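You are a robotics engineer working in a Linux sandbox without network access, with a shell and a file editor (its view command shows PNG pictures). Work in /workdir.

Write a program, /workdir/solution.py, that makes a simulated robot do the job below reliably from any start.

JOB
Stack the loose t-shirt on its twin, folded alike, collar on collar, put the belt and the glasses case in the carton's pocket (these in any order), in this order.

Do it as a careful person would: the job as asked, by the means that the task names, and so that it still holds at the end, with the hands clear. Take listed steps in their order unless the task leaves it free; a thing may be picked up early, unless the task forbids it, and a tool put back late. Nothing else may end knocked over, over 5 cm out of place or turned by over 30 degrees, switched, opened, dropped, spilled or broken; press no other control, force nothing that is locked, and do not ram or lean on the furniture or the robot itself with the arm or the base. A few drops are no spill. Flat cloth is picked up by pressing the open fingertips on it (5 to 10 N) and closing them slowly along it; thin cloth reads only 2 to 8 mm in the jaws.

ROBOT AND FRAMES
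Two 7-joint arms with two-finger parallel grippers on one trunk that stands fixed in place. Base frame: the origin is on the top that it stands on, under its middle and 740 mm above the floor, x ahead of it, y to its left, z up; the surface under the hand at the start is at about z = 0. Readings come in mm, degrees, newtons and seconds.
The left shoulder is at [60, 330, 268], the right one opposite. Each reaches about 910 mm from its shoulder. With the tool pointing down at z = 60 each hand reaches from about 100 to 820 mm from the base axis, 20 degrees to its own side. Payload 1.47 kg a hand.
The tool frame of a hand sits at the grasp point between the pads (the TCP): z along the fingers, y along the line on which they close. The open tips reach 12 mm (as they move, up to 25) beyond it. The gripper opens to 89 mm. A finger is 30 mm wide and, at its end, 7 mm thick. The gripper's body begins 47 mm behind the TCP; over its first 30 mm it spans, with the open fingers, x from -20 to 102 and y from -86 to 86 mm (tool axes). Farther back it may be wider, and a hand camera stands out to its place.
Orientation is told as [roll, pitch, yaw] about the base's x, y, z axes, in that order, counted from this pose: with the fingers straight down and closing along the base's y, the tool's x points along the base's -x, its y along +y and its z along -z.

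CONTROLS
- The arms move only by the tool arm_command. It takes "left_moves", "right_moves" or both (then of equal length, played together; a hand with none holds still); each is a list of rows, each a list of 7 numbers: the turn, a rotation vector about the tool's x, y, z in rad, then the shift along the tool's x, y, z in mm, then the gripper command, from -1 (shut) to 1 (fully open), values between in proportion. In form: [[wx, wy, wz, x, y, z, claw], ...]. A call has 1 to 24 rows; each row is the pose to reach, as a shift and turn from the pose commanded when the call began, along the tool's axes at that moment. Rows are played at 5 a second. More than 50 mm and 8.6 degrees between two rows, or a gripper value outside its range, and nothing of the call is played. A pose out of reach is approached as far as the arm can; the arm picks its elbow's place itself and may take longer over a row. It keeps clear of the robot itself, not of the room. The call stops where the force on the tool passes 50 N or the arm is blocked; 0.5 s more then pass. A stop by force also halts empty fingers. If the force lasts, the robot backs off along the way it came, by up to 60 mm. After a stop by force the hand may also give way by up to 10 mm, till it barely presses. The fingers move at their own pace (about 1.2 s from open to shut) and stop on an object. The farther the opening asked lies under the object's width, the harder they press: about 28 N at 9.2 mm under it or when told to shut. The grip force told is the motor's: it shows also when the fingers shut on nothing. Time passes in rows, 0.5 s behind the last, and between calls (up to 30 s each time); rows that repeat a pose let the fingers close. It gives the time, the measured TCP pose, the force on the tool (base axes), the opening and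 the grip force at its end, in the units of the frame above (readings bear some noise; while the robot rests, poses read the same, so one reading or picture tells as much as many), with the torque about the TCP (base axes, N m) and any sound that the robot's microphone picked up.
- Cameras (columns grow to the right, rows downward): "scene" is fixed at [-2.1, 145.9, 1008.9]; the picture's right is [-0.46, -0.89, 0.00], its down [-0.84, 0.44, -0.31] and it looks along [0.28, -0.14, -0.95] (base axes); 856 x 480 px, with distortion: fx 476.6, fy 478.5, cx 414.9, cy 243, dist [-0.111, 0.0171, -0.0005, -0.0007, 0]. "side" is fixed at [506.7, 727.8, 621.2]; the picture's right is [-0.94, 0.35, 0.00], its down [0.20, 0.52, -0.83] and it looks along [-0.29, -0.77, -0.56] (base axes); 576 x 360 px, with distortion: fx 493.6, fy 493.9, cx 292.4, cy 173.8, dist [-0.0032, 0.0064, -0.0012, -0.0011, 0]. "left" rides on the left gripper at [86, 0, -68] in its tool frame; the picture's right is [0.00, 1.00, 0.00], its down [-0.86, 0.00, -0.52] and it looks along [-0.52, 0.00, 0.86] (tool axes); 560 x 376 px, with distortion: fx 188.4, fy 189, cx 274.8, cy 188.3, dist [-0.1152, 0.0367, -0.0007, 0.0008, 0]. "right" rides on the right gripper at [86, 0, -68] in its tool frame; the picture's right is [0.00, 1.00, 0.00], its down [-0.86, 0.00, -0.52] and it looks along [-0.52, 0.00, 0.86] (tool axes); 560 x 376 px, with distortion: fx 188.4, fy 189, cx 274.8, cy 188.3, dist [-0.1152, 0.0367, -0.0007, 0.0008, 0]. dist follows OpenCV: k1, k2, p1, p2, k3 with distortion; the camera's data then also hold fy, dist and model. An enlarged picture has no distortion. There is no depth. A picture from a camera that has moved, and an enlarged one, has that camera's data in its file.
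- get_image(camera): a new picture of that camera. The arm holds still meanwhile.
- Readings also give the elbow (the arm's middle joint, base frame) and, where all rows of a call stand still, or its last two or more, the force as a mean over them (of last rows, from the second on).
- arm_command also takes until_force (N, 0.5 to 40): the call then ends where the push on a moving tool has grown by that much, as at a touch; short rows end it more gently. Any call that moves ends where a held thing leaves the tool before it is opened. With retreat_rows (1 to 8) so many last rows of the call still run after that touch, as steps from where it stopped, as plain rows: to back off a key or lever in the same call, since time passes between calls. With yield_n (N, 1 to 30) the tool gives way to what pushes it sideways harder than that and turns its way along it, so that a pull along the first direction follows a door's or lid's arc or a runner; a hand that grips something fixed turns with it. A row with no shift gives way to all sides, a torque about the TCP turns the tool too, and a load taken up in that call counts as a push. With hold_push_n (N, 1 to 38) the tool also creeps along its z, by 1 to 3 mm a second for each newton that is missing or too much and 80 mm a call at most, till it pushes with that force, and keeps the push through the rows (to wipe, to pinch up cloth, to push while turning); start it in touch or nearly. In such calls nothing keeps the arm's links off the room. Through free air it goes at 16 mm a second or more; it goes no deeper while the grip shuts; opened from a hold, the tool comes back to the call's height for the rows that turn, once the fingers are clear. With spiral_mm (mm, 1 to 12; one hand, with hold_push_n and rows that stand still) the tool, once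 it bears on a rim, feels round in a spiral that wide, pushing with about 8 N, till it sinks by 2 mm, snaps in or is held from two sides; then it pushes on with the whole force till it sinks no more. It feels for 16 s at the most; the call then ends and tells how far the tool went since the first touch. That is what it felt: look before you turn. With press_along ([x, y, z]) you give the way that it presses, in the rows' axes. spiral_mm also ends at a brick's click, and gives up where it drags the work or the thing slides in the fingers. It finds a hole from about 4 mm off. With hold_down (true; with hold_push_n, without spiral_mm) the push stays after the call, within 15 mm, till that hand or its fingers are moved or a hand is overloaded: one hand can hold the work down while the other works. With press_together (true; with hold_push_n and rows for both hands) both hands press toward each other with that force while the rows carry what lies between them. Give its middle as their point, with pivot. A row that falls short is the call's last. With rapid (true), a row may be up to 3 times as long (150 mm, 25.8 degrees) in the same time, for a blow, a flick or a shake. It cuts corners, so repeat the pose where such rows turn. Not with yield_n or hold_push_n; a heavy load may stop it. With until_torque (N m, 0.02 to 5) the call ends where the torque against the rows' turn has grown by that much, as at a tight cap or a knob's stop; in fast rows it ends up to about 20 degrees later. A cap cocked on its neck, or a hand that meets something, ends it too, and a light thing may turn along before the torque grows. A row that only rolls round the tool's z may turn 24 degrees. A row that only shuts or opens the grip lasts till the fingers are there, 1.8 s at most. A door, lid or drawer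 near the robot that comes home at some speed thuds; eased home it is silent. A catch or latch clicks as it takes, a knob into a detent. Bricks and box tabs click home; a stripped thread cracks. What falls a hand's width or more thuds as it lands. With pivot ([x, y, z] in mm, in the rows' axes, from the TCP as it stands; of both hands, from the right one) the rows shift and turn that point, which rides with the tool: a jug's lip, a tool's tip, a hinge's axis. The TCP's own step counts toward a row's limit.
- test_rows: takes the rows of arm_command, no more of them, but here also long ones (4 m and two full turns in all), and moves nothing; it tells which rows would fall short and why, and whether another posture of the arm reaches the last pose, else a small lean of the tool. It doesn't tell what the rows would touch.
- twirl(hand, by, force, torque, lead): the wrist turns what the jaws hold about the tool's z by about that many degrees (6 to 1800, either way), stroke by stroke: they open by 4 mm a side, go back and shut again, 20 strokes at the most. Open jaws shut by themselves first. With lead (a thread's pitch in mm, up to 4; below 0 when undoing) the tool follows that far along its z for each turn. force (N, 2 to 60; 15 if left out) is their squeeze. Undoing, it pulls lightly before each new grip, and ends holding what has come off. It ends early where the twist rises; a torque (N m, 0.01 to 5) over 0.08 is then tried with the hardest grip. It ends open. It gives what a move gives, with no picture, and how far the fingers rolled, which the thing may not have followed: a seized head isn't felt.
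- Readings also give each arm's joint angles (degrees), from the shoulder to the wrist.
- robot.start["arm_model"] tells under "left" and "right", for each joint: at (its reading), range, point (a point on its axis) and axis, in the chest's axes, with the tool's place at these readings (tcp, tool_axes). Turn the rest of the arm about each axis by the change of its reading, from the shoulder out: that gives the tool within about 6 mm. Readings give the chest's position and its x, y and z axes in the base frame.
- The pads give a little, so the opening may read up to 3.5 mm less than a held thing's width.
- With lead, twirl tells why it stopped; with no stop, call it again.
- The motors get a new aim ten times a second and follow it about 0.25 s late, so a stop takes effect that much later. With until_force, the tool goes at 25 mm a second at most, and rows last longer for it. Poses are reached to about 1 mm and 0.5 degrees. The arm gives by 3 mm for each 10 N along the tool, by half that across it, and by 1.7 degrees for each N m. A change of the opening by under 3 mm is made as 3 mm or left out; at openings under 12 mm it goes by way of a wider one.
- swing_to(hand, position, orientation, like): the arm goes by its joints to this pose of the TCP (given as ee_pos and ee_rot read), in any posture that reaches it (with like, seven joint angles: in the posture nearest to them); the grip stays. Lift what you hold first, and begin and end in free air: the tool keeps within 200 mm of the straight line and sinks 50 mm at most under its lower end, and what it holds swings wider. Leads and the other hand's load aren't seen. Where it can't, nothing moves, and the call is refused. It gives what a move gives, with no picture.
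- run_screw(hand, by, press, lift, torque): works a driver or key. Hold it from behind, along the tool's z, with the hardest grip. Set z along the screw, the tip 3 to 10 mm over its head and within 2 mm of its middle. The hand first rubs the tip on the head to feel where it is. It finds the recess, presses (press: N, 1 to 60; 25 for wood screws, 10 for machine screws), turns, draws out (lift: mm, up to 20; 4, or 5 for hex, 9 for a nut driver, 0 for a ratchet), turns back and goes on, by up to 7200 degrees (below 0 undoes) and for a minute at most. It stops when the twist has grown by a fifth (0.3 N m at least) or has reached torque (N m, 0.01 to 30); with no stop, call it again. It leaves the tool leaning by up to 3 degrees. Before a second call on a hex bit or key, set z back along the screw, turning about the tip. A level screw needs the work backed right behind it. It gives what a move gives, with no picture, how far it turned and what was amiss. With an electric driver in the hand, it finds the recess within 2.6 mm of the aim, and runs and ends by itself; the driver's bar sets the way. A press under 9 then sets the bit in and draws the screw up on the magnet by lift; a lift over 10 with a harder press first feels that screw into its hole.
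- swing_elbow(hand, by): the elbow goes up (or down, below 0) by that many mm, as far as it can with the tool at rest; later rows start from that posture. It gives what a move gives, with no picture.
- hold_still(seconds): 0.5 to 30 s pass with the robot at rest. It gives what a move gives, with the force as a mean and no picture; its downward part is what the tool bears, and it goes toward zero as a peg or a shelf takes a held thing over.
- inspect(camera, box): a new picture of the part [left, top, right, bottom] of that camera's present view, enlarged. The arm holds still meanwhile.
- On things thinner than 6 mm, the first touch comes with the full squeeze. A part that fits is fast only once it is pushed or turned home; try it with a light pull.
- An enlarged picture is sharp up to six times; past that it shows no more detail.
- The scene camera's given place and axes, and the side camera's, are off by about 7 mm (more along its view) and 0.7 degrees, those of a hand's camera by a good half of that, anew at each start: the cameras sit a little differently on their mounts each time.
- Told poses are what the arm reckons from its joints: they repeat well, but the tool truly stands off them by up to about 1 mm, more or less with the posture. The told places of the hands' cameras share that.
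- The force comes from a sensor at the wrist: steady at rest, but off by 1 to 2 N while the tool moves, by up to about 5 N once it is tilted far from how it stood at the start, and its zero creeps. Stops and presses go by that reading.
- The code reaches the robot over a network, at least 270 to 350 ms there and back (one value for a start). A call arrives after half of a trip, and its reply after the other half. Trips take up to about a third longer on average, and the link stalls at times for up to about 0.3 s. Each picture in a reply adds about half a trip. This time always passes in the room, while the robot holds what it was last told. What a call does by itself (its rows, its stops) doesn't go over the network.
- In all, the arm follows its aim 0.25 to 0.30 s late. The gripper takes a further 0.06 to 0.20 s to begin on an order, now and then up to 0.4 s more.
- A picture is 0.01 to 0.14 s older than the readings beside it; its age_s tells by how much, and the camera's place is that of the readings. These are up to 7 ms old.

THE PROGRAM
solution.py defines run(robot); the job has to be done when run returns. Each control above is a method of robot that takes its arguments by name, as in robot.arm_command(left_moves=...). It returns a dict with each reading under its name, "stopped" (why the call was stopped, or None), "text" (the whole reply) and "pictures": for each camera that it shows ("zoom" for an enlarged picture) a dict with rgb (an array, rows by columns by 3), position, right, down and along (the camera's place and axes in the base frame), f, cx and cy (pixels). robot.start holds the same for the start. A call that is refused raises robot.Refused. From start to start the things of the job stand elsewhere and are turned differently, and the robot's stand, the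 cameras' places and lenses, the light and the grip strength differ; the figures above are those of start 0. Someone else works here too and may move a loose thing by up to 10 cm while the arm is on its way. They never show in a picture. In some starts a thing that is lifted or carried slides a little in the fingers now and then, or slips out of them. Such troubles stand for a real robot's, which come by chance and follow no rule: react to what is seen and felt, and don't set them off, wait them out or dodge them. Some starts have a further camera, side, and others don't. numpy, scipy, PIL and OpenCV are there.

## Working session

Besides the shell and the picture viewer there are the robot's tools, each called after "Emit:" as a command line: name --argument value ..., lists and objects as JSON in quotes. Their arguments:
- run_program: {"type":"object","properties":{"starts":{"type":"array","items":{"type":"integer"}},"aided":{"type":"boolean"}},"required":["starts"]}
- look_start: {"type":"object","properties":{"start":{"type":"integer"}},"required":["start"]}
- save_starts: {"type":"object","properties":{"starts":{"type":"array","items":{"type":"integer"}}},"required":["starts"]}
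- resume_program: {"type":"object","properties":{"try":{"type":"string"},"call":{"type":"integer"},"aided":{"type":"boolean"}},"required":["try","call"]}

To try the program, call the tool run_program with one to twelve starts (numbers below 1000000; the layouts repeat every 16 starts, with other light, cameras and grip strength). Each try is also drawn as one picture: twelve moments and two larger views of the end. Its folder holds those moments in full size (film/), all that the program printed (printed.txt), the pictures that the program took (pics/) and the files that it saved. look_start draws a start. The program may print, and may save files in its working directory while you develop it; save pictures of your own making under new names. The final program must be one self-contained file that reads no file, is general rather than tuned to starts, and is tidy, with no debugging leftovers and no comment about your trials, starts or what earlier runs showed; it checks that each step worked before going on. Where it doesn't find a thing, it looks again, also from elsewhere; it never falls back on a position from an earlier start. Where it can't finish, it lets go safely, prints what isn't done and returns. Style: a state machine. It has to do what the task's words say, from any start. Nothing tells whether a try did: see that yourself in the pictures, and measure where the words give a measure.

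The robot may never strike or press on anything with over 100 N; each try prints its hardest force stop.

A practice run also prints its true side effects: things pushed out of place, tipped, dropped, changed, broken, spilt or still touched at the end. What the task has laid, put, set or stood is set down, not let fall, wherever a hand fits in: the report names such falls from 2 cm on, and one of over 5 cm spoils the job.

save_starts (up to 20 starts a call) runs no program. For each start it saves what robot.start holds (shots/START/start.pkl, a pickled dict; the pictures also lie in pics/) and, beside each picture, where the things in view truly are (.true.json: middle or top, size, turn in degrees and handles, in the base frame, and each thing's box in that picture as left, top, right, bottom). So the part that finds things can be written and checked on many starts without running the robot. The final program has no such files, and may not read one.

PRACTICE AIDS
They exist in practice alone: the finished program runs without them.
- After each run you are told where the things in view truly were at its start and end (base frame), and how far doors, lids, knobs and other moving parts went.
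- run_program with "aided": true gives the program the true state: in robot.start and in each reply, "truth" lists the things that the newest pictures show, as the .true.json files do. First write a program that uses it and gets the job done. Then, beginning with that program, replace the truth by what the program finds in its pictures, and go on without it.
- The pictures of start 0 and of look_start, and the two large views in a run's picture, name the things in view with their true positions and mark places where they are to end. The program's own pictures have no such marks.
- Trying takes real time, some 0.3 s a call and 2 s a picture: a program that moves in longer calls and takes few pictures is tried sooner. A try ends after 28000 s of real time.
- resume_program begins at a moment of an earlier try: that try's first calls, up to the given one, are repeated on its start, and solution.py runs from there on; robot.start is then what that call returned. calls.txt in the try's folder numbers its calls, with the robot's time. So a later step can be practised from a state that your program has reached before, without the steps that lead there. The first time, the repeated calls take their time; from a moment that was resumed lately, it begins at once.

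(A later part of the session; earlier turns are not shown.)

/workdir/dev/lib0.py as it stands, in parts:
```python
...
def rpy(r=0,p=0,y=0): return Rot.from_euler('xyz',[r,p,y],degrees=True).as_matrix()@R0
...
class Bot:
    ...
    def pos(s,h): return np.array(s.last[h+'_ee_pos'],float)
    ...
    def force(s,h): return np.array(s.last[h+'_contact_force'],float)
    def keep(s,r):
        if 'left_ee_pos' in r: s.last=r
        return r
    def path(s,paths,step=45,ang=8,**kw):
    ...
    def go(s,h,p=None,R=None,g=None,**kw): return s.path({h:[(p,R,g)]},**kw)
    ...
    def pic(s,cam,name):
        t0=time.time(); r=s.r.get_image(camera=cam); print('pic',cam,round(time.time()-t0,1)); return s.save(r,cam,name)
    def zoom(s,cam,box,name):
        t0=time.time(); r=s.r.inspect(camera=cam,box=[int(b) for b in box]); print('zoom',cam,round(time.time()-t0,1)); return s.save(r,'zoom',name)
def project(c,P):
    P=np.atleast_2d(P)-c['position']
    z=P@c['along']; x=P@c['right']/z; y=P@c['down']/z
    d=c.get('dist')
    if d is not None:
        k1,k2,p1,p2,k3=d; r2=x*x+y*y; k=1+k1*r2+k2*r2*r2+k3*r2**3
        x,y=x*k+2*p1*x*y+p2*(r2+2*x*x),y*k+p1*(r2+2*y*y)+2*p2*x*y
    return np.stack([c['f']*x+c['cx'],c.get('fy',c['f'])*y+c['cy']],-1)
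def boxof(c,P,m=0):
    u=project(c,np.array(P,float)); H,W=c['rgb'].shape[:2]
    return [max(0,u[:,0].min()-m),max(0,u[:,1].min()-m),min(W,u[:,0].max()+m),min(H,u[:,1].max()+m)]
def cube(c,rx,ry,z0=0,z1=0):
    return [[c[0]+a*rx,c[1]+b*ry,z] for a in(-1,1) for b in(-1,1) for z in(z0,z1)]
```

Emit:
run_program --starts '[0]' --aided true

```text
start 0: the program ran to its end; ended at 11 s after 12 calls; force stops 0; side effects: none; picture: runs/002_start0/film.png
truly, at the start (base frame, mm): yellow t-shirt middle [536.0, -81.0, 30.0], its own corners (two of the hem, then the upper outer ends) [[505.0, -103.0, 7.0], [533.0, -100.0, 1.0], [609.0, -153.0, 1.0], [488.0, 11.0, 1.0]], the middle of its top edge [573.0, -47.0, 1.0], 21% lying open; belt middle [129.0, 42.0, 13.0], turned -114.0 degrees; carton's pocket top [446.0, 108.0, 4.0], turned -88.0 degrees; glasses case middle [225.0, 121.0, 18.0], turned 17.0 degrees; returns carton middle [441.0, 227.0, 23.0], turned -88.0 degrees; folded yellow t-shirt middle [437.0, 269.0, 14.0], turned -88.0 degrees; scrap tray middle [378.0, 517.0, 20.0], turned -90.0 degrees
truly, at the end (base frame, mm): yellow t-shirt middle [536.0, -81.0, 30.0], its own corners (two of the hem, then the upper outer ends) [[505.0, -103.0, 7.0], [533.0, -100.0, 1.0], [609.0, -153.0, 1.0], [488.0, 11.0, 1.0]], the middle of its top edge [573.0, -47.0, 1.0], 21% lying open; belt middle [129.0, 42.0, 13.0], turned -114.0 degrees; carton's pocket top [446.0, 108.0, 4.0], turned -88.0 degrees; glasses case middle [225.0, 121.0, 18.0], turned 17.0 degrees; little bottle middle [324.0, -497.0, 39.0], turned -45.0 degrees; nail brush middle [324.0, -565.0, 35.0], turned -96.0 degrees; soap middle [390.0, -525.0, 28.0],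 turned -82.0 degrees; gift box middle [338.0, -565.0, 17.0], turned 0.0 degrees; soap middle [390.0, -605.0, 28.0], turned -96.0 degrees; little bottle middle [456.0, -501.0, 39.0], turned -120.0 degrees; scrap tray middle [378.0, 517.0, 20.0], turned -90.0 degrees; little bottle middle [456.0, -565.0, 39.0], turned -95.0 degrees; blue roller middle [398.0, 654.0, 40.0], turned -90.0 degrees; little bottle middle [456.0, -629.0, 39.0], turned -70.0 degrees; blue roller middle [398.0, 706.0, 40.0], turned -90.0 degrees; thumb nut middle [311.0, 785.0, 70.0], turned -90.0 degrees
6.0, -81.0, 30.0], 'corners': [[626.0, -169.0, 2.0], [616.0, -15.0, 1.0], [441.0, -12.0, 5.0], [451.0, -116.0, 33.0]], 'top_z': 101.0, 'own_corners': [[505.0, -103.0, 7.0], [533.0, -100.0, 1.0], [609.0, -153.0, 1.0], [488.0, 11.0, 1.0]], 'lies_open': 0.21, 'neck': [573.0, -47.0, 1.0]}
cmd t=7.6 wall=2.3 l [299.3, 499.1, 400.1] [-0.1, 0.2, 0.2] F[-0.1, 0.0, 0.0] o88.8 r [299.4, -498.8, 401.3] [-0.1, 0.2, -0.2] F[0.1, 0.1, 0.0] o88.8 
pic scene 1.2
s0 {'name': 'yellow t-shirt', 'centre': [536.0, -81.0, 30.0], 'corners': [[626.0, -169.0, 2.0], [616.0, -15.0, 1.0], [441.0, -12.0, 5.0], [451.0, -116.0, 33.0]], 'top_z': 101.0, 'own_corners': [[505.0, -103.0, 7.0], [533.0, -100.0, 1.0], [609.0, -153.0, 1.0], [488.0, 11.0, 1.0]], 'lies_open': 0.21, 'neck': [573.0, -47.0, 1.0]}
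zoom scene 0.9
s0z {'name': 'yellow t-shirt', 'centre': [536.0, -81.0, 30.0], 'corners': [[626.0, -169.0, 2.0], [616.0, -15.0, 1.0], [441.0, -12.0, 5.0], [451.0, -116.0, 33.0]], 'top_z': 101.0, 'own_corners': [[505.0, -103.0, 7.0], [533.0, -100.0, 1.0], [609.0, -153.0, 1.0], [488.0, 11.0, 1.0]], 'lies_open': 0.21, 'neck': [573.0, -47.0, 1.0]}
zoom scene 0.9
s0t {'name': 'yellow t-shirt', 'centre': [536.0, -81.0, 30.0], 'corners': [[626.0, -169.0, 2.0], [616.0, -15.0, 1.0], [441.0, -12.0, 5.0], [451.0, -116.0, 33.0]], 'top_z': 101.0, 'own_corners': [[505.0, -103.0, 7.0], [533.0, -100.0, 1.0], [609.0, -153.0, 1.0], [488.0, 11.0, 1.0]], 'lies_open': 0.21, 'neck': [573.0, -47.0, 1.0]}
pic side 0.7
d0 {'name': 'yellow t-shirt', 'centre': [536.0, -81.0, 30.0], 'corners': [[626.0, -169.0, 2.0], [616.0, -15.0, 1.0], [441.0, -12.0, 5.0], [451.0, -116.0, 33.0]], 'top_z': 101.0, 'own_corners': [[505.0, -103.0, 7.0], [533.0, -100.0, 1.0], [609.0, -153.0, 1.0], [488.0, 11.0, 1.0]], 'lies_open': 0.21, 'neck': [573.0, -47.0, 1.0]}
zoom side 0.6
d0z {'name': 'yellow t-shirt', 'centre': [536.0, -81.0, 30.0], 'corners': [[626.0, -169.0, 2.0], [616.0, -15.0, 1.0], [441.0, -12.0, 5.0], [451.0, -116.0, 33.0]], 'top_z': 101.0, 'own_corners': [[505.0, -103.0, 7.0], [533.0, -100.0, 1.0], [609.0, -153.0, 1.0], [488.0, 11.0, 1.0]], 'lies_open': 0.21, 'neck': [573.0, -47.0, 1.0]}
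zoom side 0.5
d0t {'name': 'yellow t-shirt', 'centre': [536.0, -81.0, 30.0], 'corners': [[626.0, -169.0, 2.0], [616.0, -15.0, 1.0], [441.0, -12.0, 5.0], [451.0, -116.0, 33.0]], 'top_z': 101.0, 'own_corners': [[505.0, -103.0, 7.0], [533.0, -100.0, 1.0], [609.0, -153.0, 1.0], [488.0, 11.0, 1.0]], 'lies_open': 0.21, 'neck': [573.0, -47.0, 1.0]}
```

```bash
cd /workdir; ls -R runs/002_start0; grep -v "^[a-z0-9]* {'name" runs/002_start0/printed.txt | cut -c1-600; cat runs/002_start0/calls.txt | cut -c1-200
```

```text
runs/002_start0:
calls.txt
d0.pkl
d0.png
d0t.pkl
d0t.png
d0z.pkl
d0z.png
film
film.png
l0.pkl
l0.png
l0z.pkl
l0z.png
pics
printed.txt
r0.pkl
r0.png
r0z.pkl
r0z.png
s0.pkl
s0.png
s0t.pkl
s0t.png
s0z.pkl
s0z.png
solution.py

runs/002_start0/film:
00_0s.png
01_0s.png
02_8s.png
03_8s.png
04_8s.png
05_8s.png
06_8s.png
07_8s.png
08_8s.png
09_8s.png
10_11s.png
11_11s.png

runs/002_start0/pics:
000_left.json
000_left.png
000_right.json
000_right.png
000_scene.json
000_scene.png
000_side.json
000_side.png
002_left.json
002_left.png
003_right.json
003_right.png
004_zoom.json
004_zoom.png
005_zoom.json
005_zoom.png
008_scene.json
008_scene.png
009_zoom.json
009_zoom.png
010_zoom.json
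010_zoom.png
011_side.json
011_side.png
012_zoom.json
012_zoom.png
013_zoom.json
013_zoom.png
/workdir/runs/002_start0 ['.link', 'solution.py', 'printed.txt', 'pics']
cmd t=1.5 wall=0.8 l [427.1, 269.2, 260.3] [-0.1, 24.8, -0.2] F[0.0, 0.1, -0.2] o88.8 r [527.0, -80.4, 261.4] [0.2, 24.8, 0.3] F[0.6, 0.6, 0.8] o88.8 
time_s: 1.5
left_ee_pos: [427.1, 269.2, 260.3]
left_ee_rot: [-0.1, 24.8, -0.2]
left_contact_force: [0.0, 0.1, -0.2]
left_moment: [-0.01, 0.04, 0.01]
left_opening: 88.8
left_grip_force: 0.1
left_joint angles: [62.1, 1.5, -55.3, 109.1, 4.0, 94.7, -174.3]
left_elbow: [116.1, 316.9, 560.1]
right_ee_pos: [527.0, -80.4, 261.4]
right_ee_rot: [0.2, 24.8, 0.3]
right_contact_force: [0.6, 0.6, 0.8]
right_moment: [-0.08, 0.04, 0.05]
right_opening: 88.8
right_grip_force: 0.1
right_joint angles: [39.4, 34.9, -25.9, 64.8, 21.5, 107.1, -163.7]
right_elbow: [234.1, -217.1, 481.0]
left joints allow a turn about the tool's z of: [0.0, -360.0]
right joints allow a turn about the tool's z of: [360.0, -10.0]
chest position: [-0.1, -0.1, 267.9]
chest axes: [[1.0, 0.0, 0.0], [0.0, 1.0, 0.0], [0.0, 0.0, 1.0]] dict_keys(['stopped', 'text', 'time_s', 'left_ee_pos', 'left_ee_rot', 'left_contact_force', 'left_moment', 'left_opening', 'left_grip_force', 'left_joint angles', 'left_elbow', 'right_ee_pos', 'right_ee_rot', 'right_contact_force', 'right_moment', 'right_opening', 'right_grip_force', 'right_joint angles', 'right_elbow', "left joints allow a turn about the tool's z of", "right joints allow a turn about the tool's z of", 'chest position', 'chest axes', 'truth', 'pictures']) []
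pic left 0.8
pic right 0.7
zoom left 0.6
{'position': array([375.8, 269. , 357.8]), 'right': array([ 3.4e-03,  1.0e+00, -3.0e-04]), 'down': array([ 0.9941, -0.0034,  0.1084]), 'along': array([ 1.084e-01, -6.000e-04, -9.941e-01]), 'f': 462.8, 'cx': 281.0, 'cy': 164.6, 'age_s': 0.036, 'rgb': (375, 560, 3), 'truth': [{'name': 'yellow t-shirt', 'centre': [536.0, -81.0, 30.0], 'corners': [[626.0, -169.0, 2.0], [616.0, -15.0, 1.0], [441.0, -12.0, 5.0], [451.0, -116.0, 33.0]], 'top_z': 101.0, 'own_corners': [[505.0, -103.0, 7.0], [533.0, -100.0, 1.0], [609.0, -153.0, 1.0], [488.0, 11.0, 1.0]], 'lies_open': 0.21, 'neck': [573.0, -47.0, 1.0]}
zoom right 0.6
cmd t=7.6 wall=2.3 l [299.3, 499.1, 400.1] [-0.1, 0.2, 0.2] F[-0.1, 0.0, 0.0] o88.8 r [299.4, -498.8, 401.3] [-0.1, 0.2, -0.2] F[0.1, 0.1, 0.0] o88.8 
pic scene 1.2
zoom scene 0.9
zoom scene 0.9
pic side 0.7
zoom side 0.6
zoom side 0.5
1 1.5 s arm_command
2 1.9 s get_image
3 2.3 s get_image
4 2.9 s inspect
5 3.4 s inspect
6 7.6 s arm_command
7 7.9 s get_image
8 8.4 s inspect
9 8.9 s inspect
10 9.4 s get_image
11 10.0 s inspect
12 10.5 s inspect
```

```bash
cd /workdir; cat > dev/mos.py <<'EOF'
import sys,cv2,numpy as np,os
# usage: mos.py out cols width files...
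out,cols,w=sys.argv[1],int(sys.argv[2]),int(sys.argv[3])
ims=[]
for f in sys.argv[4:]:
    im=cv2.imread(f)
    if im is None: continue
    g=float(os.environ.get('G',1.4))
    im=cv2.resize(im,(w,int(im.shape[0]*w/im.shape[1])),interpolation=cv2.INTER_AREA if w<im.shape[1] else cv2.INTER_CUBIC)
    im=np.clip(im*g,0,255).astype(np.uint8)
    lab=os.path.basename(f)[:-4]
    if os.environ.get('D'): lab=f.split('/')[1]+' '+lab
    cv2.putText(im,lab,(4,14),0,0.5,(0,255,0),1)
    ims.append(im)
rows=[]
for i in range(0,len(ims),cols):
    r=ims[i:i+cols]; H=max(x.shape[0] for x in r)
    r=[np.pad(x,((0,H-x.shape[0]),(0,0),(0,0))) for x in r]+[np.zeros((H,w,3),np.uint8)]*(cols-len(r))
    rows.append(np.hstack(r))
cv2.imwrite(out,np.vstack(rows))
EOF
cd runs/002_start0; python3 ../../dev/mos.py ../../v/a.png 2 800 l0z.png r0z.png s0z.png s0t.png d0z.png d0t.png; cat pics/009_zoom.json
```

```text
{"position": [-2.1, 145.9, 1008.9], "right": [-0.4596, -0.8881, 0.0], "down": [-0.8439, 0.4367, -0.3117], "along": [0.2768, -0.1432, -0.9502], "f": 1673.2, "cx": 497.2, "cy": 612.0, "age_s": 0.069}
```

View /workdir/v/a.png

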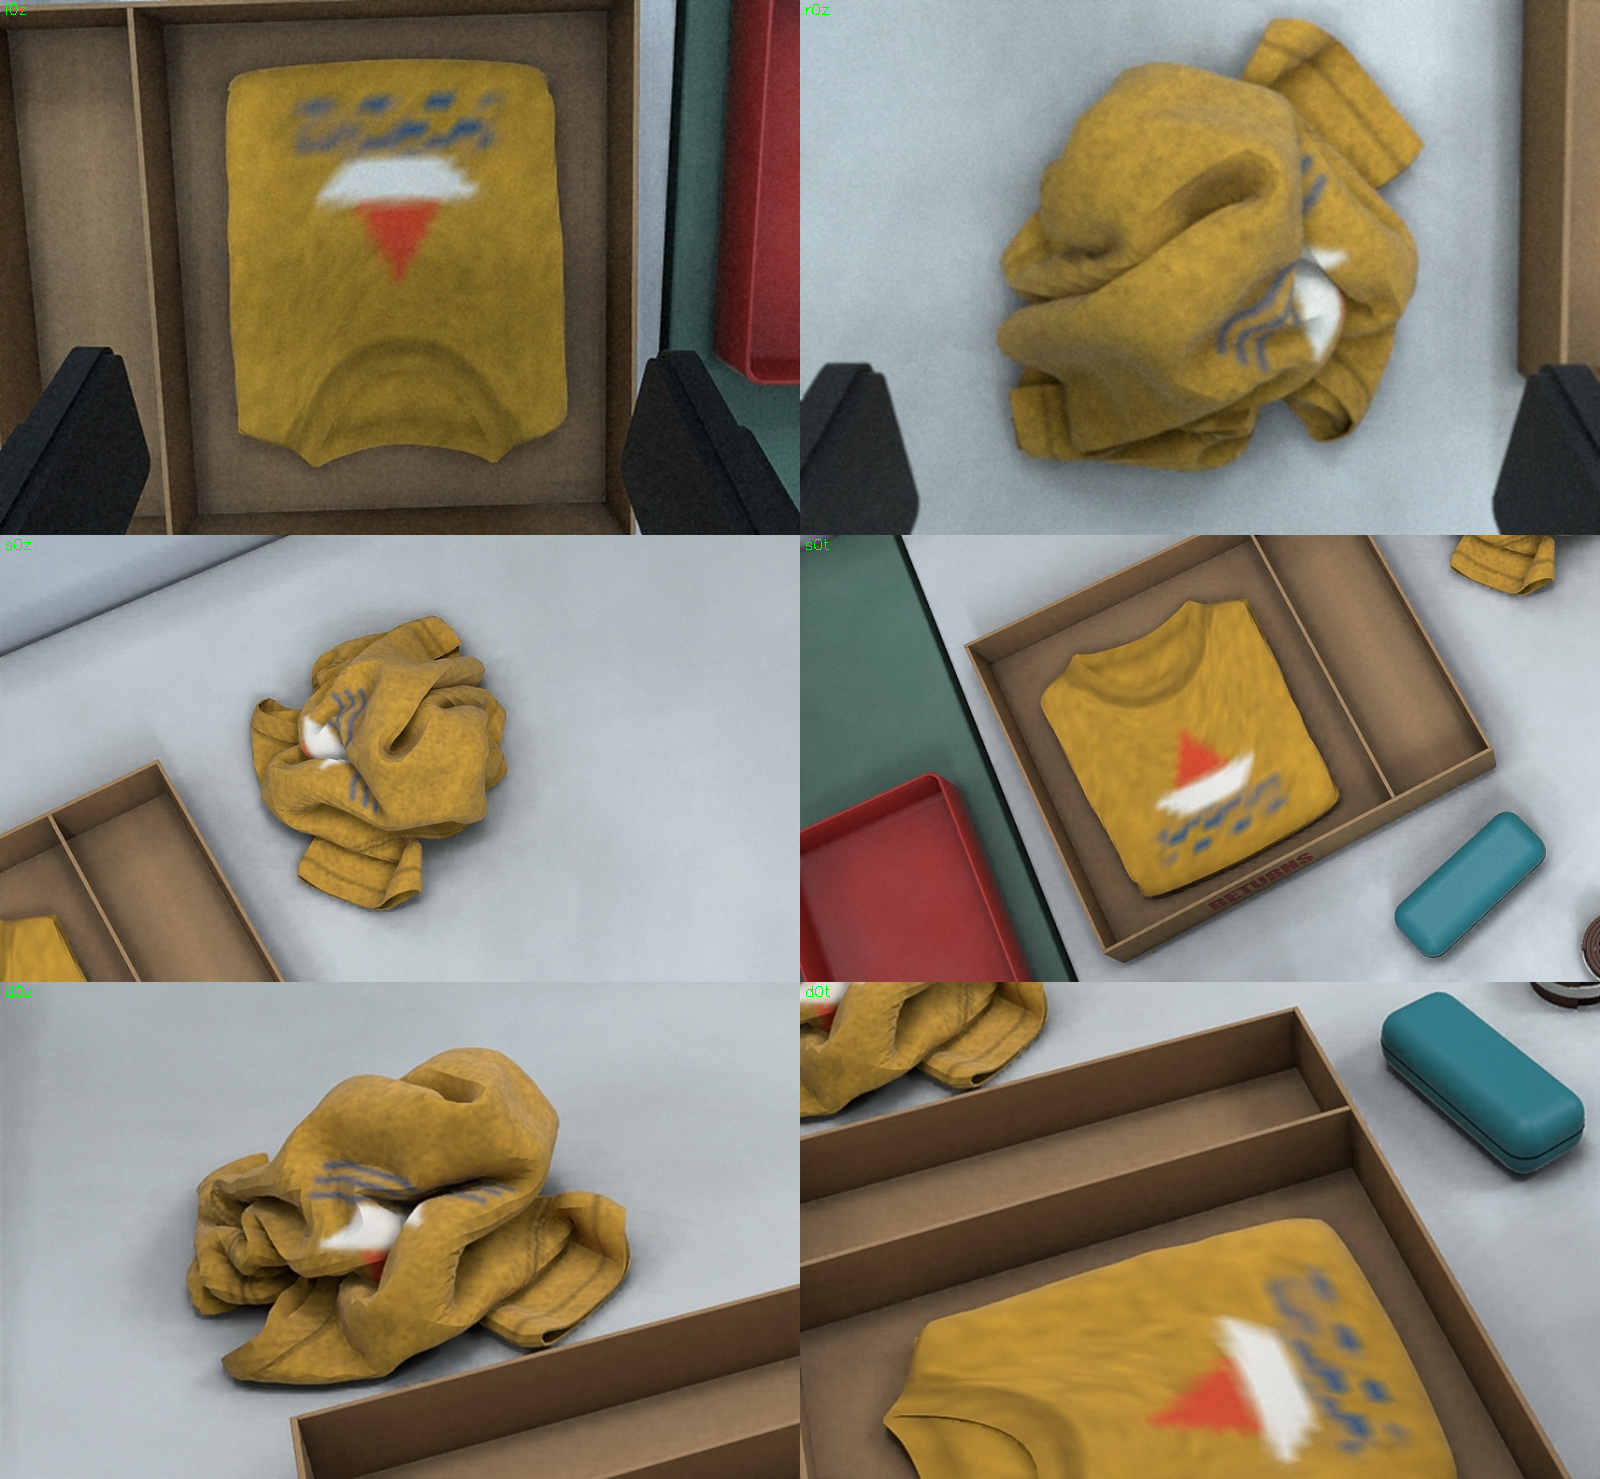

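```bash
cd /workdir; cat > dev/vis.py <<'EOF'
import sys,pickle,cv2,numpy as np
sys.path.insert(0,'/workdir/dev')
from lib0 import project
def load(f): return pickle.load(open(f,'rb'))
def top(c,x0,x1,y0,y1,z=0,s=2,grid=50,truth=True,g=1.3):
    # picture: up = +x, left = +y
    xs=x1-np.arange(int((x1-x0)*s))/s; ys=y1-np.arange(int((y1-y0)*s))/s
    X,Y=np.meshgrid(xs,ys,indexing='ij')
    u=project(c,np.stack([X.ravel(),Y.ravel(),np.full(X.size,z)],-1)).astype(np.float32).reshape(*X.shape,2)
    im=cv2.remap(np.ascontiguousarray(c['rgb'][:,:,::-1]),u[...,0],u[...,1],cv2.INTER_CUBIC)
    im=np.clip(im*g,0,255).astype(np.uint8)
    P=lambda p:(int((y1-p[1])*s),int((x1-p[0])*s))
    if grid:
        for x in range(int(np.ceil(x0/grid))*grid,int(x1),grid):
            cv2.putText(im,str(x),(0,P((x,0))[1]+4),0,.4,(0,0,255),1)
            for y in range(int(np.ceil(y0/grid))*grid,int(y1),grid): cv2.drawMarker(im,P((x,y)),(255,0,0),0,6)
        for y in range(int(np.ceil(y0/grid))*grid,int(y1),grid): cv2.putText(im,str(y),(P((0,y))[0]-12,12),0,.4,(0,0,255),1)
    if truth:
        for t in c.get('truth') or []:
            if 'own_corners' in t:
                for n,p in zip(['h0','h1','s0','s1','n'],t['own_corners']+[t['neck']]):
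                    cv2.circle(im,P(p),3,(255,0,255),-1); cv2.putText(im,f'{n}:{p[2]:.0f}',P(p),0,.45,(255,0,255),1)
    return im
EOF
python3 -c "
import sys; sys.path.insert(0,'dev')
from vis import *
a=top(load('runs/002_start0/r0z.pkl'),400,660,-210,50,3,3,20)
b=top(load('runs/002_start0/l0z.pkl'),300,560,140,400,22,3,20)
cv2.imwrite('v/a.png',np.hstack([a,b]))"
```

```text
(no output)
```

View /workdir/v/a.png

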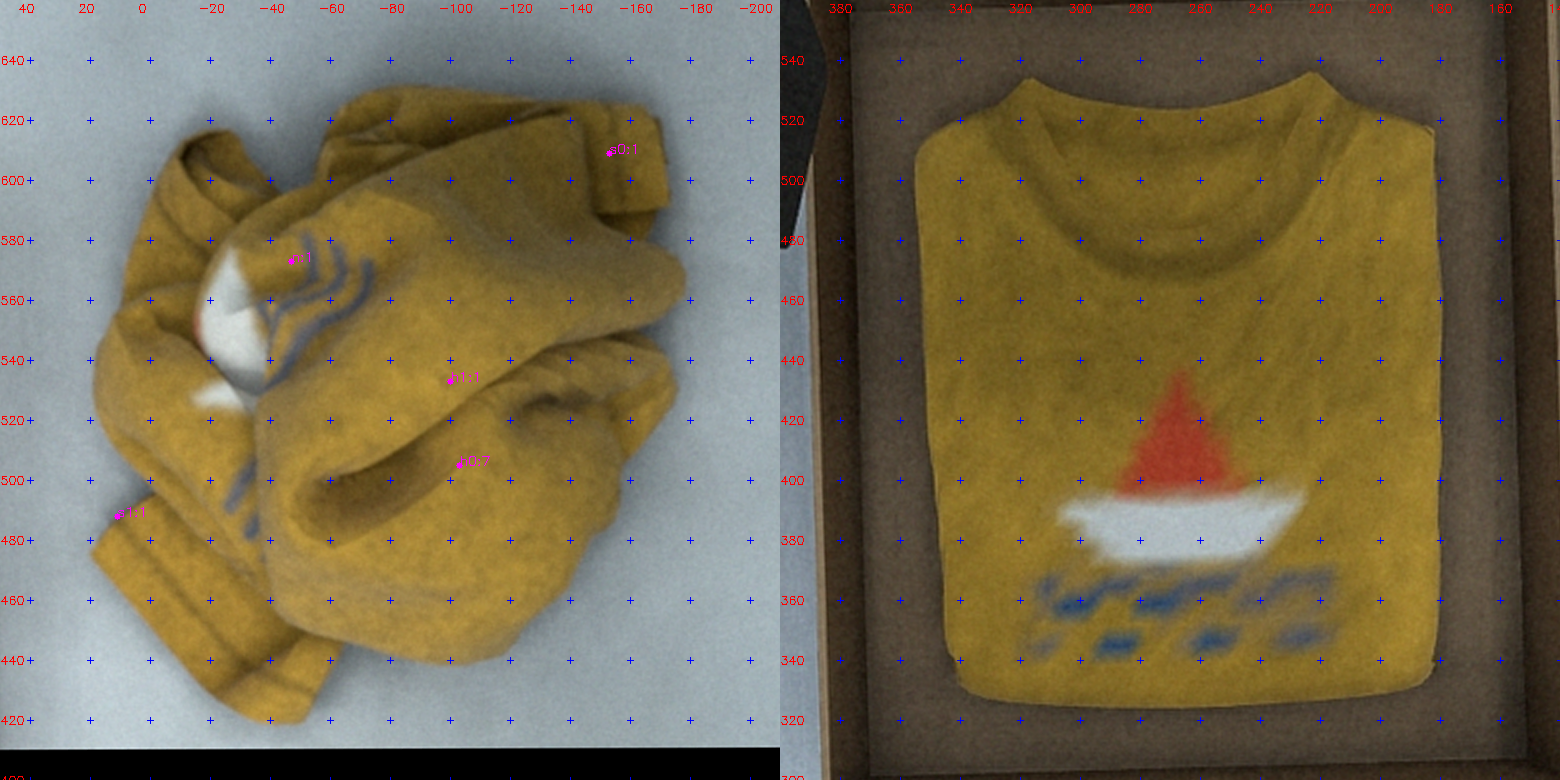

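```bash
cd /workdir; cat >> dev/lib0.py <<'EOF'
def claw(mm): return mm/44.4-1
def pinch(b,h,xy,R,op=40,push=7,z0=45):
    b.path({h:[([xy[0],xy[1],max(120,b.pos(h)[2])],R,claw(op)),([xy[0],xy[1],z0],R,None)]})
    b.go(h,[xy[0],xy[1],5],R,until_force=4,step=10)
    g=np.linspace(claw(op),-1,7)[1:].tolist()+[-1,-1]
    t0=time.time()
    r=b.keep(b.r.arm_command(**{h+'_moves':[[0,0,0,0,0,0,c] for c in g]},hold_push_n=push)); b.grip[h]=-1
    print('pinch',r['time_s'],time.time()-t0,r[h+'_ee_pos'],r[h+'_contact_force'],r[h+'_opening'],r[h+'_grip_force'],r['stopped'])
def shots(b,name,c,rx=200,ry=260,z1=0):
    for cam in('scene','side'):
        b.zoom(cam,boxof(b.r.start['pictures'][cam],cube(c,rx,ry,0,z1)),name+'_'+cam)
EOF
cat > dev/e2.py <<'EOF'
def run(robot):
    b=Bot(robot)
    b.go('right',[400,-300,300])
    pinch(b,'left',[472,0],rpy(0,0,0),op=36)
    b.go('left',[472,0,60])
    shots(b,'a',[500,-50],130,130,60)
    b.go('left',[450,60,120])
    shots(b,'b',[500,-50],130,130,60)
    b.pic('left','b_left')
    b.go('left',[400,-50,480])
    shots(b,'c',[400,-50],130,130,400)
    b.go('right',[400,-400,300],rpy(0,0,0))
    b.pic('right','c_right'); b.pic('left','c_left')
    print(robot.hold_still(seconds=1)['text'])
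EOF
cat dev/lib0.py dev/e2.py > solution.py
```

```text
(no output)
```

Emit:
run_program --starts '[0]' --aided true

```text
start 0: the program ran to its end; ended at 26 s after 18 calls; force stops 0; side effects: ret tee is still touched; picture: runs/003_start0/film.png
truly, at the start (base frame, mm): yellow t-shirt middle [536.0, -81.0, 30.0], its own corners (two of the hem, then the upper outer ends) [[505.0, -103.0, 7.0], [533.0, -100.0, 1.0], [609.0, -153.0, 1.0], [488.0, 11.0, 1.0]], the middle of its top edge [573.0, -47.0, 1.0], 21% lying open; belt middle [129.0, 42.0, 13.0], turned -114.0 degrees; carton's pocket top [446.0, 108.0, 4.0], turned -88.0 degrees; glasses case middle [225.0, 121.0, 18.0], turned 17.0 degrees; returns carton middle [441.0, 227.0, 23.0], turned -88.0 degrees; folded yellow t-shirt middle [437.0, 269.0, 14.0], turned -88.0 degrees; scrap tray middle [378.0, 517.0, 20.0], turned -90.0 degrees
truly, at the end (base frame, mm): yellow t-shirt middle [387.0, -56.0, 196.0], its own corners (two of the hem, then the upper outer ends) [[325.0, -32.0, 140.0], [341.0, -40.0, 2.0], [456.0, -78.0, 2.0], [417.0, -51.0, 458.0]], the middle of its top edge [432.0, -6.0, 204.0], 12% lying open; belt middle [129.0, 42.0, 13.0], turned -114.0 degrees; carton's pocket top [446.0, 108.0, 4.0], turned -88.0 degrees; glasses case middle [225.0, 121.0, 18.0], turned 17.0 degrees; little bottle middle [456.0, -501.0, 39.0], turned -120.0 degrees; little bottle middle [324.0, -497.0, 39.0], turned -45.0 degrees; soap middle [390.0, -525.0, 28.0], turned -82.0 degrees; little bottle middle [456.0, -565.0, 39.0], turned -95.0 degrees; nail brush middle [324.0, -565.0, 35.0], turned -96.0 degrees; soap middle [390.0, -605.0, 28.0], turned -96.0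 degrees; gift box middle [338.0, -565.0, 17.0], turned 0.0 degrees; little bottle middle [456.0, -629.0, 39.0], turned -70.0 degrees
'own_corners': [[506.0, -104.0, 5.0], [533.0, -100.0, 1.0], [609.0, -153.0, 1.0], [468.0, 58.0, 100.0]], 'lies_open': 0.26, 'neck': [564.0, -48.0, 2.0]}
cmd t=20.3 wall=14.4 l [399.2, -51.8, 479.0] [-0.3, 0.2, -0.1] F[-0.1, -0.2, -0.8] o2.5 
zoom scene 2.6
c_scene {'name': 'yellow t-shirt', 'centre': [388.0, -63.0, 197.0], 'corners': [[438.0, -123.0, 2.0], [448.0, 0.0, 157.0], [319.0, -31.0, 140.0], [313.0, -116.0, 117.0]], 'top_z': 473.0, 'own_corners': [[338.0, -26.0, 139.0], [339.0, -40.0, 2.0], [433.0, -108.0, 2.0], [417.0, -51.0, 458.0]], 'lies_open': 0.12, 'neck': [445.0, -14.0, 206.0]}
zoom side 2.2
c_side {'name': 'yellow t-shirt', 'centre': [386.0, -55.0, 196.0], 'corners': [[332.0, -123.0, 108.0], [468.0, -89.0, 2.0], [426.0, 17.0, 164.0], [296.0, -40.0, 145.0]], 'top_z': 473.0, 'own_corners': [[313.0, -30.0, 142.0], [341.0, -41.0, 2.0], [456.0, -79.0, 2.0], [417.0, -51.0, 458.0]], 'lies_open': 0.13, 'neck': [431.0, -4.0, 204.0]}
cmd t=22.8 wall=7.5 r [399.7, -400.4, 300.6] [0.2, 0.0, 0.0] F[0.0, 0.0, 0.3] o88.8 
pic right 2.1
c_right {'name': 'yellow t-shirt', 'centre': [387.0, -56.0, 196.0], 'corners': [[322.0, -122.0, 116.0], [468.0, -89.0, 2.0], [428.0, 14.0, 164.0], [306.0, -38.0, 142.0]], 'top_z': 473.0, 'own_corners': [[324.0, -31.0, 140.0], [341.0, -40.0, 2.0], [456.0, -78.0, 2.0], [417.0, -51.0, 458.0]], 'lies_open': 0.12, 'neck': [433.0, -6.0, 204.0]}
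pic left 16.5
c_left {'name': 'yellow t-shirt', 'centre': [387.0, -56.0, 196.0], 'corners': [[324.0, -124.0, 116.0], [468.0, -89.0, 2.0], [428.0, 15.0, 164.0], [307.0, -40.0, 142.0]], 'top_z': 473.0, 'own_corners': [[325.0, -33.0, 139.0], [341.0, -40.0, 2.0], [456.0, -78.0, 2.0], [417.0, -51.0, 458.0]], 'lies_open': 0.12, 'neck': [432.0, -6.0, 204.0]}
time_s: 25.6
left_ee_pos: [399.7, -51.8, 479.3]
left_ee_rot: [-0.4, 0.1, -0.1]
left_contact_force: [-0.2, 0.1, -0.6]
left_mean force: [-0.15, 0.04, -0.52]
left_moment: [-0.02, -0.03, 0.02]
left_opening: 2.5
left_grip_force: 28.1
left_joint angles: [67.7, 20.7, -31.6, 49.6, 11.9, 112.0, -137.8]
left_elbow: [140.9, 206.1, 526.1]
right_ee_pos: [399.8, -400.1, 300.4]
right_ee_rot: [0.0, 0.1, -0.1]
right_contact_force: [0.2, 0.1, -0.1]
right_mean force: [0.21, 0.1, -0.09]
right_moment: [-0.03, 0.03, 0.0]
right_opening: 88.8
right_grip_force: 0.0
right_joint angles: [42.9, -37.1, -41.3, 128.5, -23.7, 81.9, -168.5]
right_elbow: [-23.1, -454.0, 526.0]
chest position: [-0.1, -0.1, 267.9]
chest axes: [[1.0, 0.0, 0.0], [0.0, 1.0, 0.0], [0.0, 0.0, 1.0]]
```

```bash
cd /workdir; cd runs/003_start0; grep -v "^[a-z0-9_]* {'name" printed.txt | cut -c1-200 | head -24;  python3 ../../dev/mos.py ../../v/a.png 3 600 a_scene.png a_side.png b_scene.png b_side.png b_left.png c_scene.png c_side.png c_right.png c_left.png
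```

```text
cmd t=1.9 wall=1.0 r [399.9, -300.3, 299.8] [0.1, 0.0, -0.1] F[0.1, 0.4, -0.1] o88.8 
cmd t=5.0 wall=3.3 l [472.3, 0.7, 44.8] [0.4, 0.2, 0.1] F[0.0, 0.0, 0.1] o36.5 
cmd t=7.0 wall=9.3 l [472.1, -0.3, 27.8] [-0.4, -0.1, 0.1] F[0.0, 0.4, 1.9] o36.5 stopped in row 3 (left hand): the force on the tool changed by as much as was asked; the commanded pose now lies on th
pinch 12.8 32.092596769332886 [472.6, -1.8, 27.0] [-0.4, -1.1, 6.8] 2.5 28.0 None
cmd t=13.9 wall=7.2 l [470.1, 3.2, 54.3] [-0.2, 0.1, 0.0] F[-0.1, -0.1, -0.1] o2.5 
zoom scene 3.0
zoom side 3.1
cmd t=16.1 wall=7.6 l [450.6, 58.6, 121.4] [-0.4, 0.0, -0.1] F[0.1, 0.1, -0.1] o2.5 
zoom scene 2.4
zoom side 3.3
pic left 3.7
cmd t=20.3 wall=14.4 l [399.2, -51.8, 479.0] [-0.3, 0.2, -0.1] F[-0.1, -0.2, -0.8] o2.5 
zoom scene 2.6
zoom side 2.2
cmd t=22.8 wall=7.5 r [399.7, -400.4, 300.6] [0.2, 0.0, 0.0] F[0.0, 0.0, 0.3] o88.8 
pic right 2.1
pic left 16.5
time_s: 25.6
left_ee_pos: [399.7, -51.8, 479.3]
left_ee_rot: [-0.4, 0.1, -0.1]
left_contact_force: [-0.2, 0.1, -0.6]
left_mean force: [-0.15, 0.04, -0.52]
left_moment: [-0.02, -0.03, 0.02]
left_opening: 2.5
```

View /workdir/v/a.png

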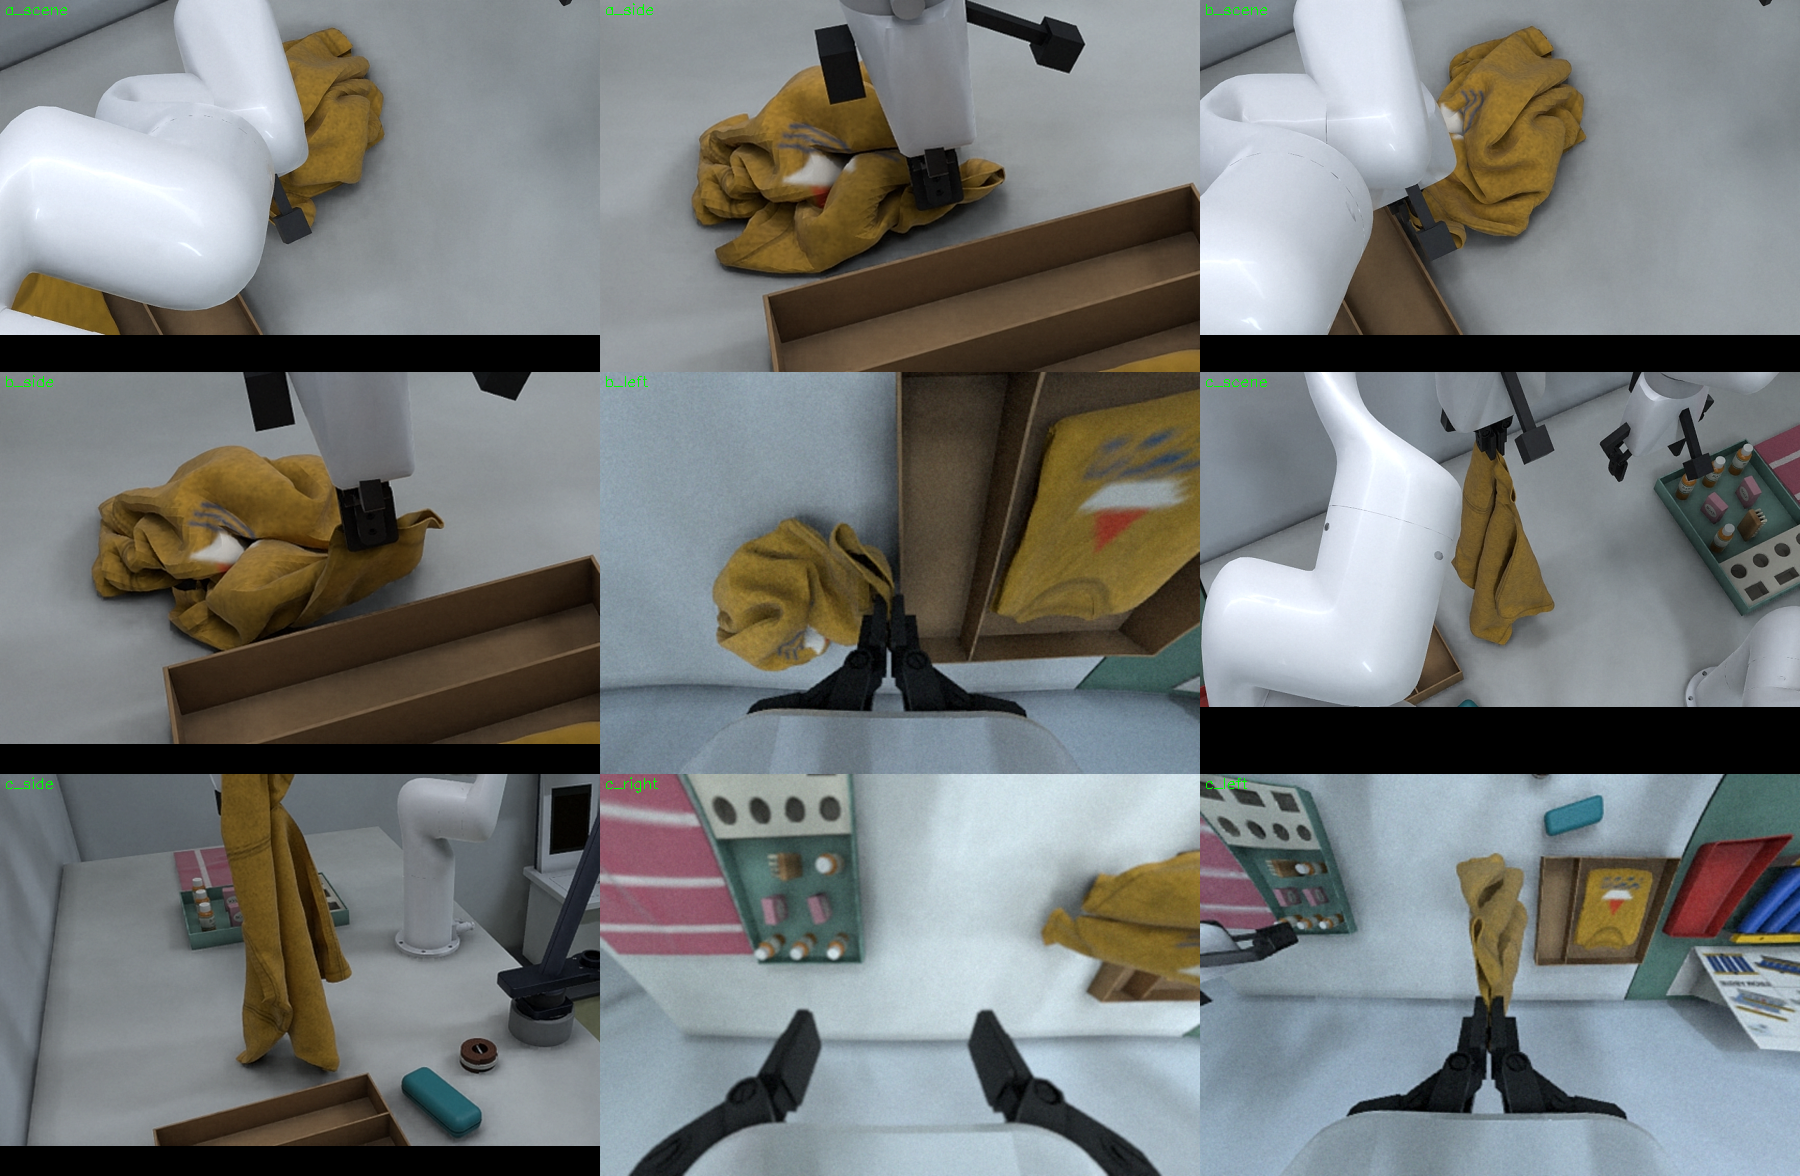

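```bash
cd /workdir; cat >> dev/lib0.py <<'EOF'
def pinch2(b,spec,op=36,push=7,z0=42):
    b.path({h:[([xy[0],xy[1],max(130,b.pos(h)[2])],R,claw(op)),([xy[0],xy[1],z0],R,None)] for h,(xy,R) in spec.items()})
    for h,(xy,R) in spec.items():
        b.go(h,[xy[0],xy[1],10],R,until_force=3,step=40)
    g=[claw(op*.5),-1,-1]
    t0=time.time()
    r=b.keep(b.r.arm_command(**{h+'_moves':[[0,0,0,0,0,0,c] for c in g] for h in spec},hold_push_n=push))
    for h in spec:
        b.grip[h]=-1
        print('pinch',r['time_s'],time.time()-t0,r[h+'_ee_pos'],r[h+'_contact_force'],r[h+'_opening'],r[h+'_grip_force'],r['stopped'])
EOF
cat > dev/e3.py <<'EOF'
def run(robot):
    b=Bot(robot)
    T={t['name']:t for t in robot.start['truth']}
    oc=np.array(T['yellow t-shirt']['own_corners'])[:,:2]
    B,A=oc[2],oc[3]
    ang=np.arctan2(*(A-B)[::-1])-np.arctan2(164,-121)
    M=np.array([[np.cos(ang),-np.sin(ang)],[np.sin(ang),np.cos(ang)]])
    pa=A+M@[-16,-9]; pb=B+M@[-3,-12]
    ang=np.degrees(ang)
    print(pa,pb,ang)
    b.go('left',[380,150,250])
    pinch2(b,{'right':(pb,rpy(0,0,ang))})
    b.go('right',[pb[0]-20,pb[1]-70,50])
    pinch2(b,{'left':(pa,rpy(0,0,30+ang))})
    yc=T["carton's pocket"]['top'][1]-305
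    b.path({'left':[([pa[0],pa[1],120],None),([450,yc+190,300],rpy(0,0,90)),([450,yc+210,470],None)],'right':[([pb[0]-40,pb[1]-80,120],None),([450,yc-190,300],rpy(0,0,-90)),([450,yc-210,470],None)]})
    shots(b,'a',[450,yc],60,260,450)
    for d in (225,240):
        b.path({'left':[([450,yc+d,470],None)],'right':[([450,yc-d,470],None)]})
        if b.force('left')[1]<-2: break
    d=b.pos('left')[1]-yc-3
    shots(b,'b',[450,yc],60,260,450)
    b.pic('left','b_left'); b.pic('right','b_right')
    W=[(620,470),(620,380),(480,250),(340,120),(230,45)]
    b.path({'left':[([x,yc+d,z],None) for x,z in W],'right':[([x,yc-d,z],None) for x,z in W]})
    b.path({'left':[(None,None,claw(30))]*2+[([230,yc+d,150],None)],'right':[(None,None,claw(30))]*2+[([230,yc-d,150],None)]})
    b.path({'left':[([300,yc+450,400],rpy(0,0,45),1)],'right':[([450,yc,400],rpy(0,25,-20),1)]})
    p=b.pic('right','c_right')
    b.zoom('right',boxof(p,cube([430,yc],280,280)),'c_rz')
    b.go('right',[350,yc-350,400],rpy(0,0,-20))
    shots(b,'c',[430,yc],280,280,0)
EOF
cat dev/lib0.py dev/e3.py > solution.py
```

```text
(no output)
```

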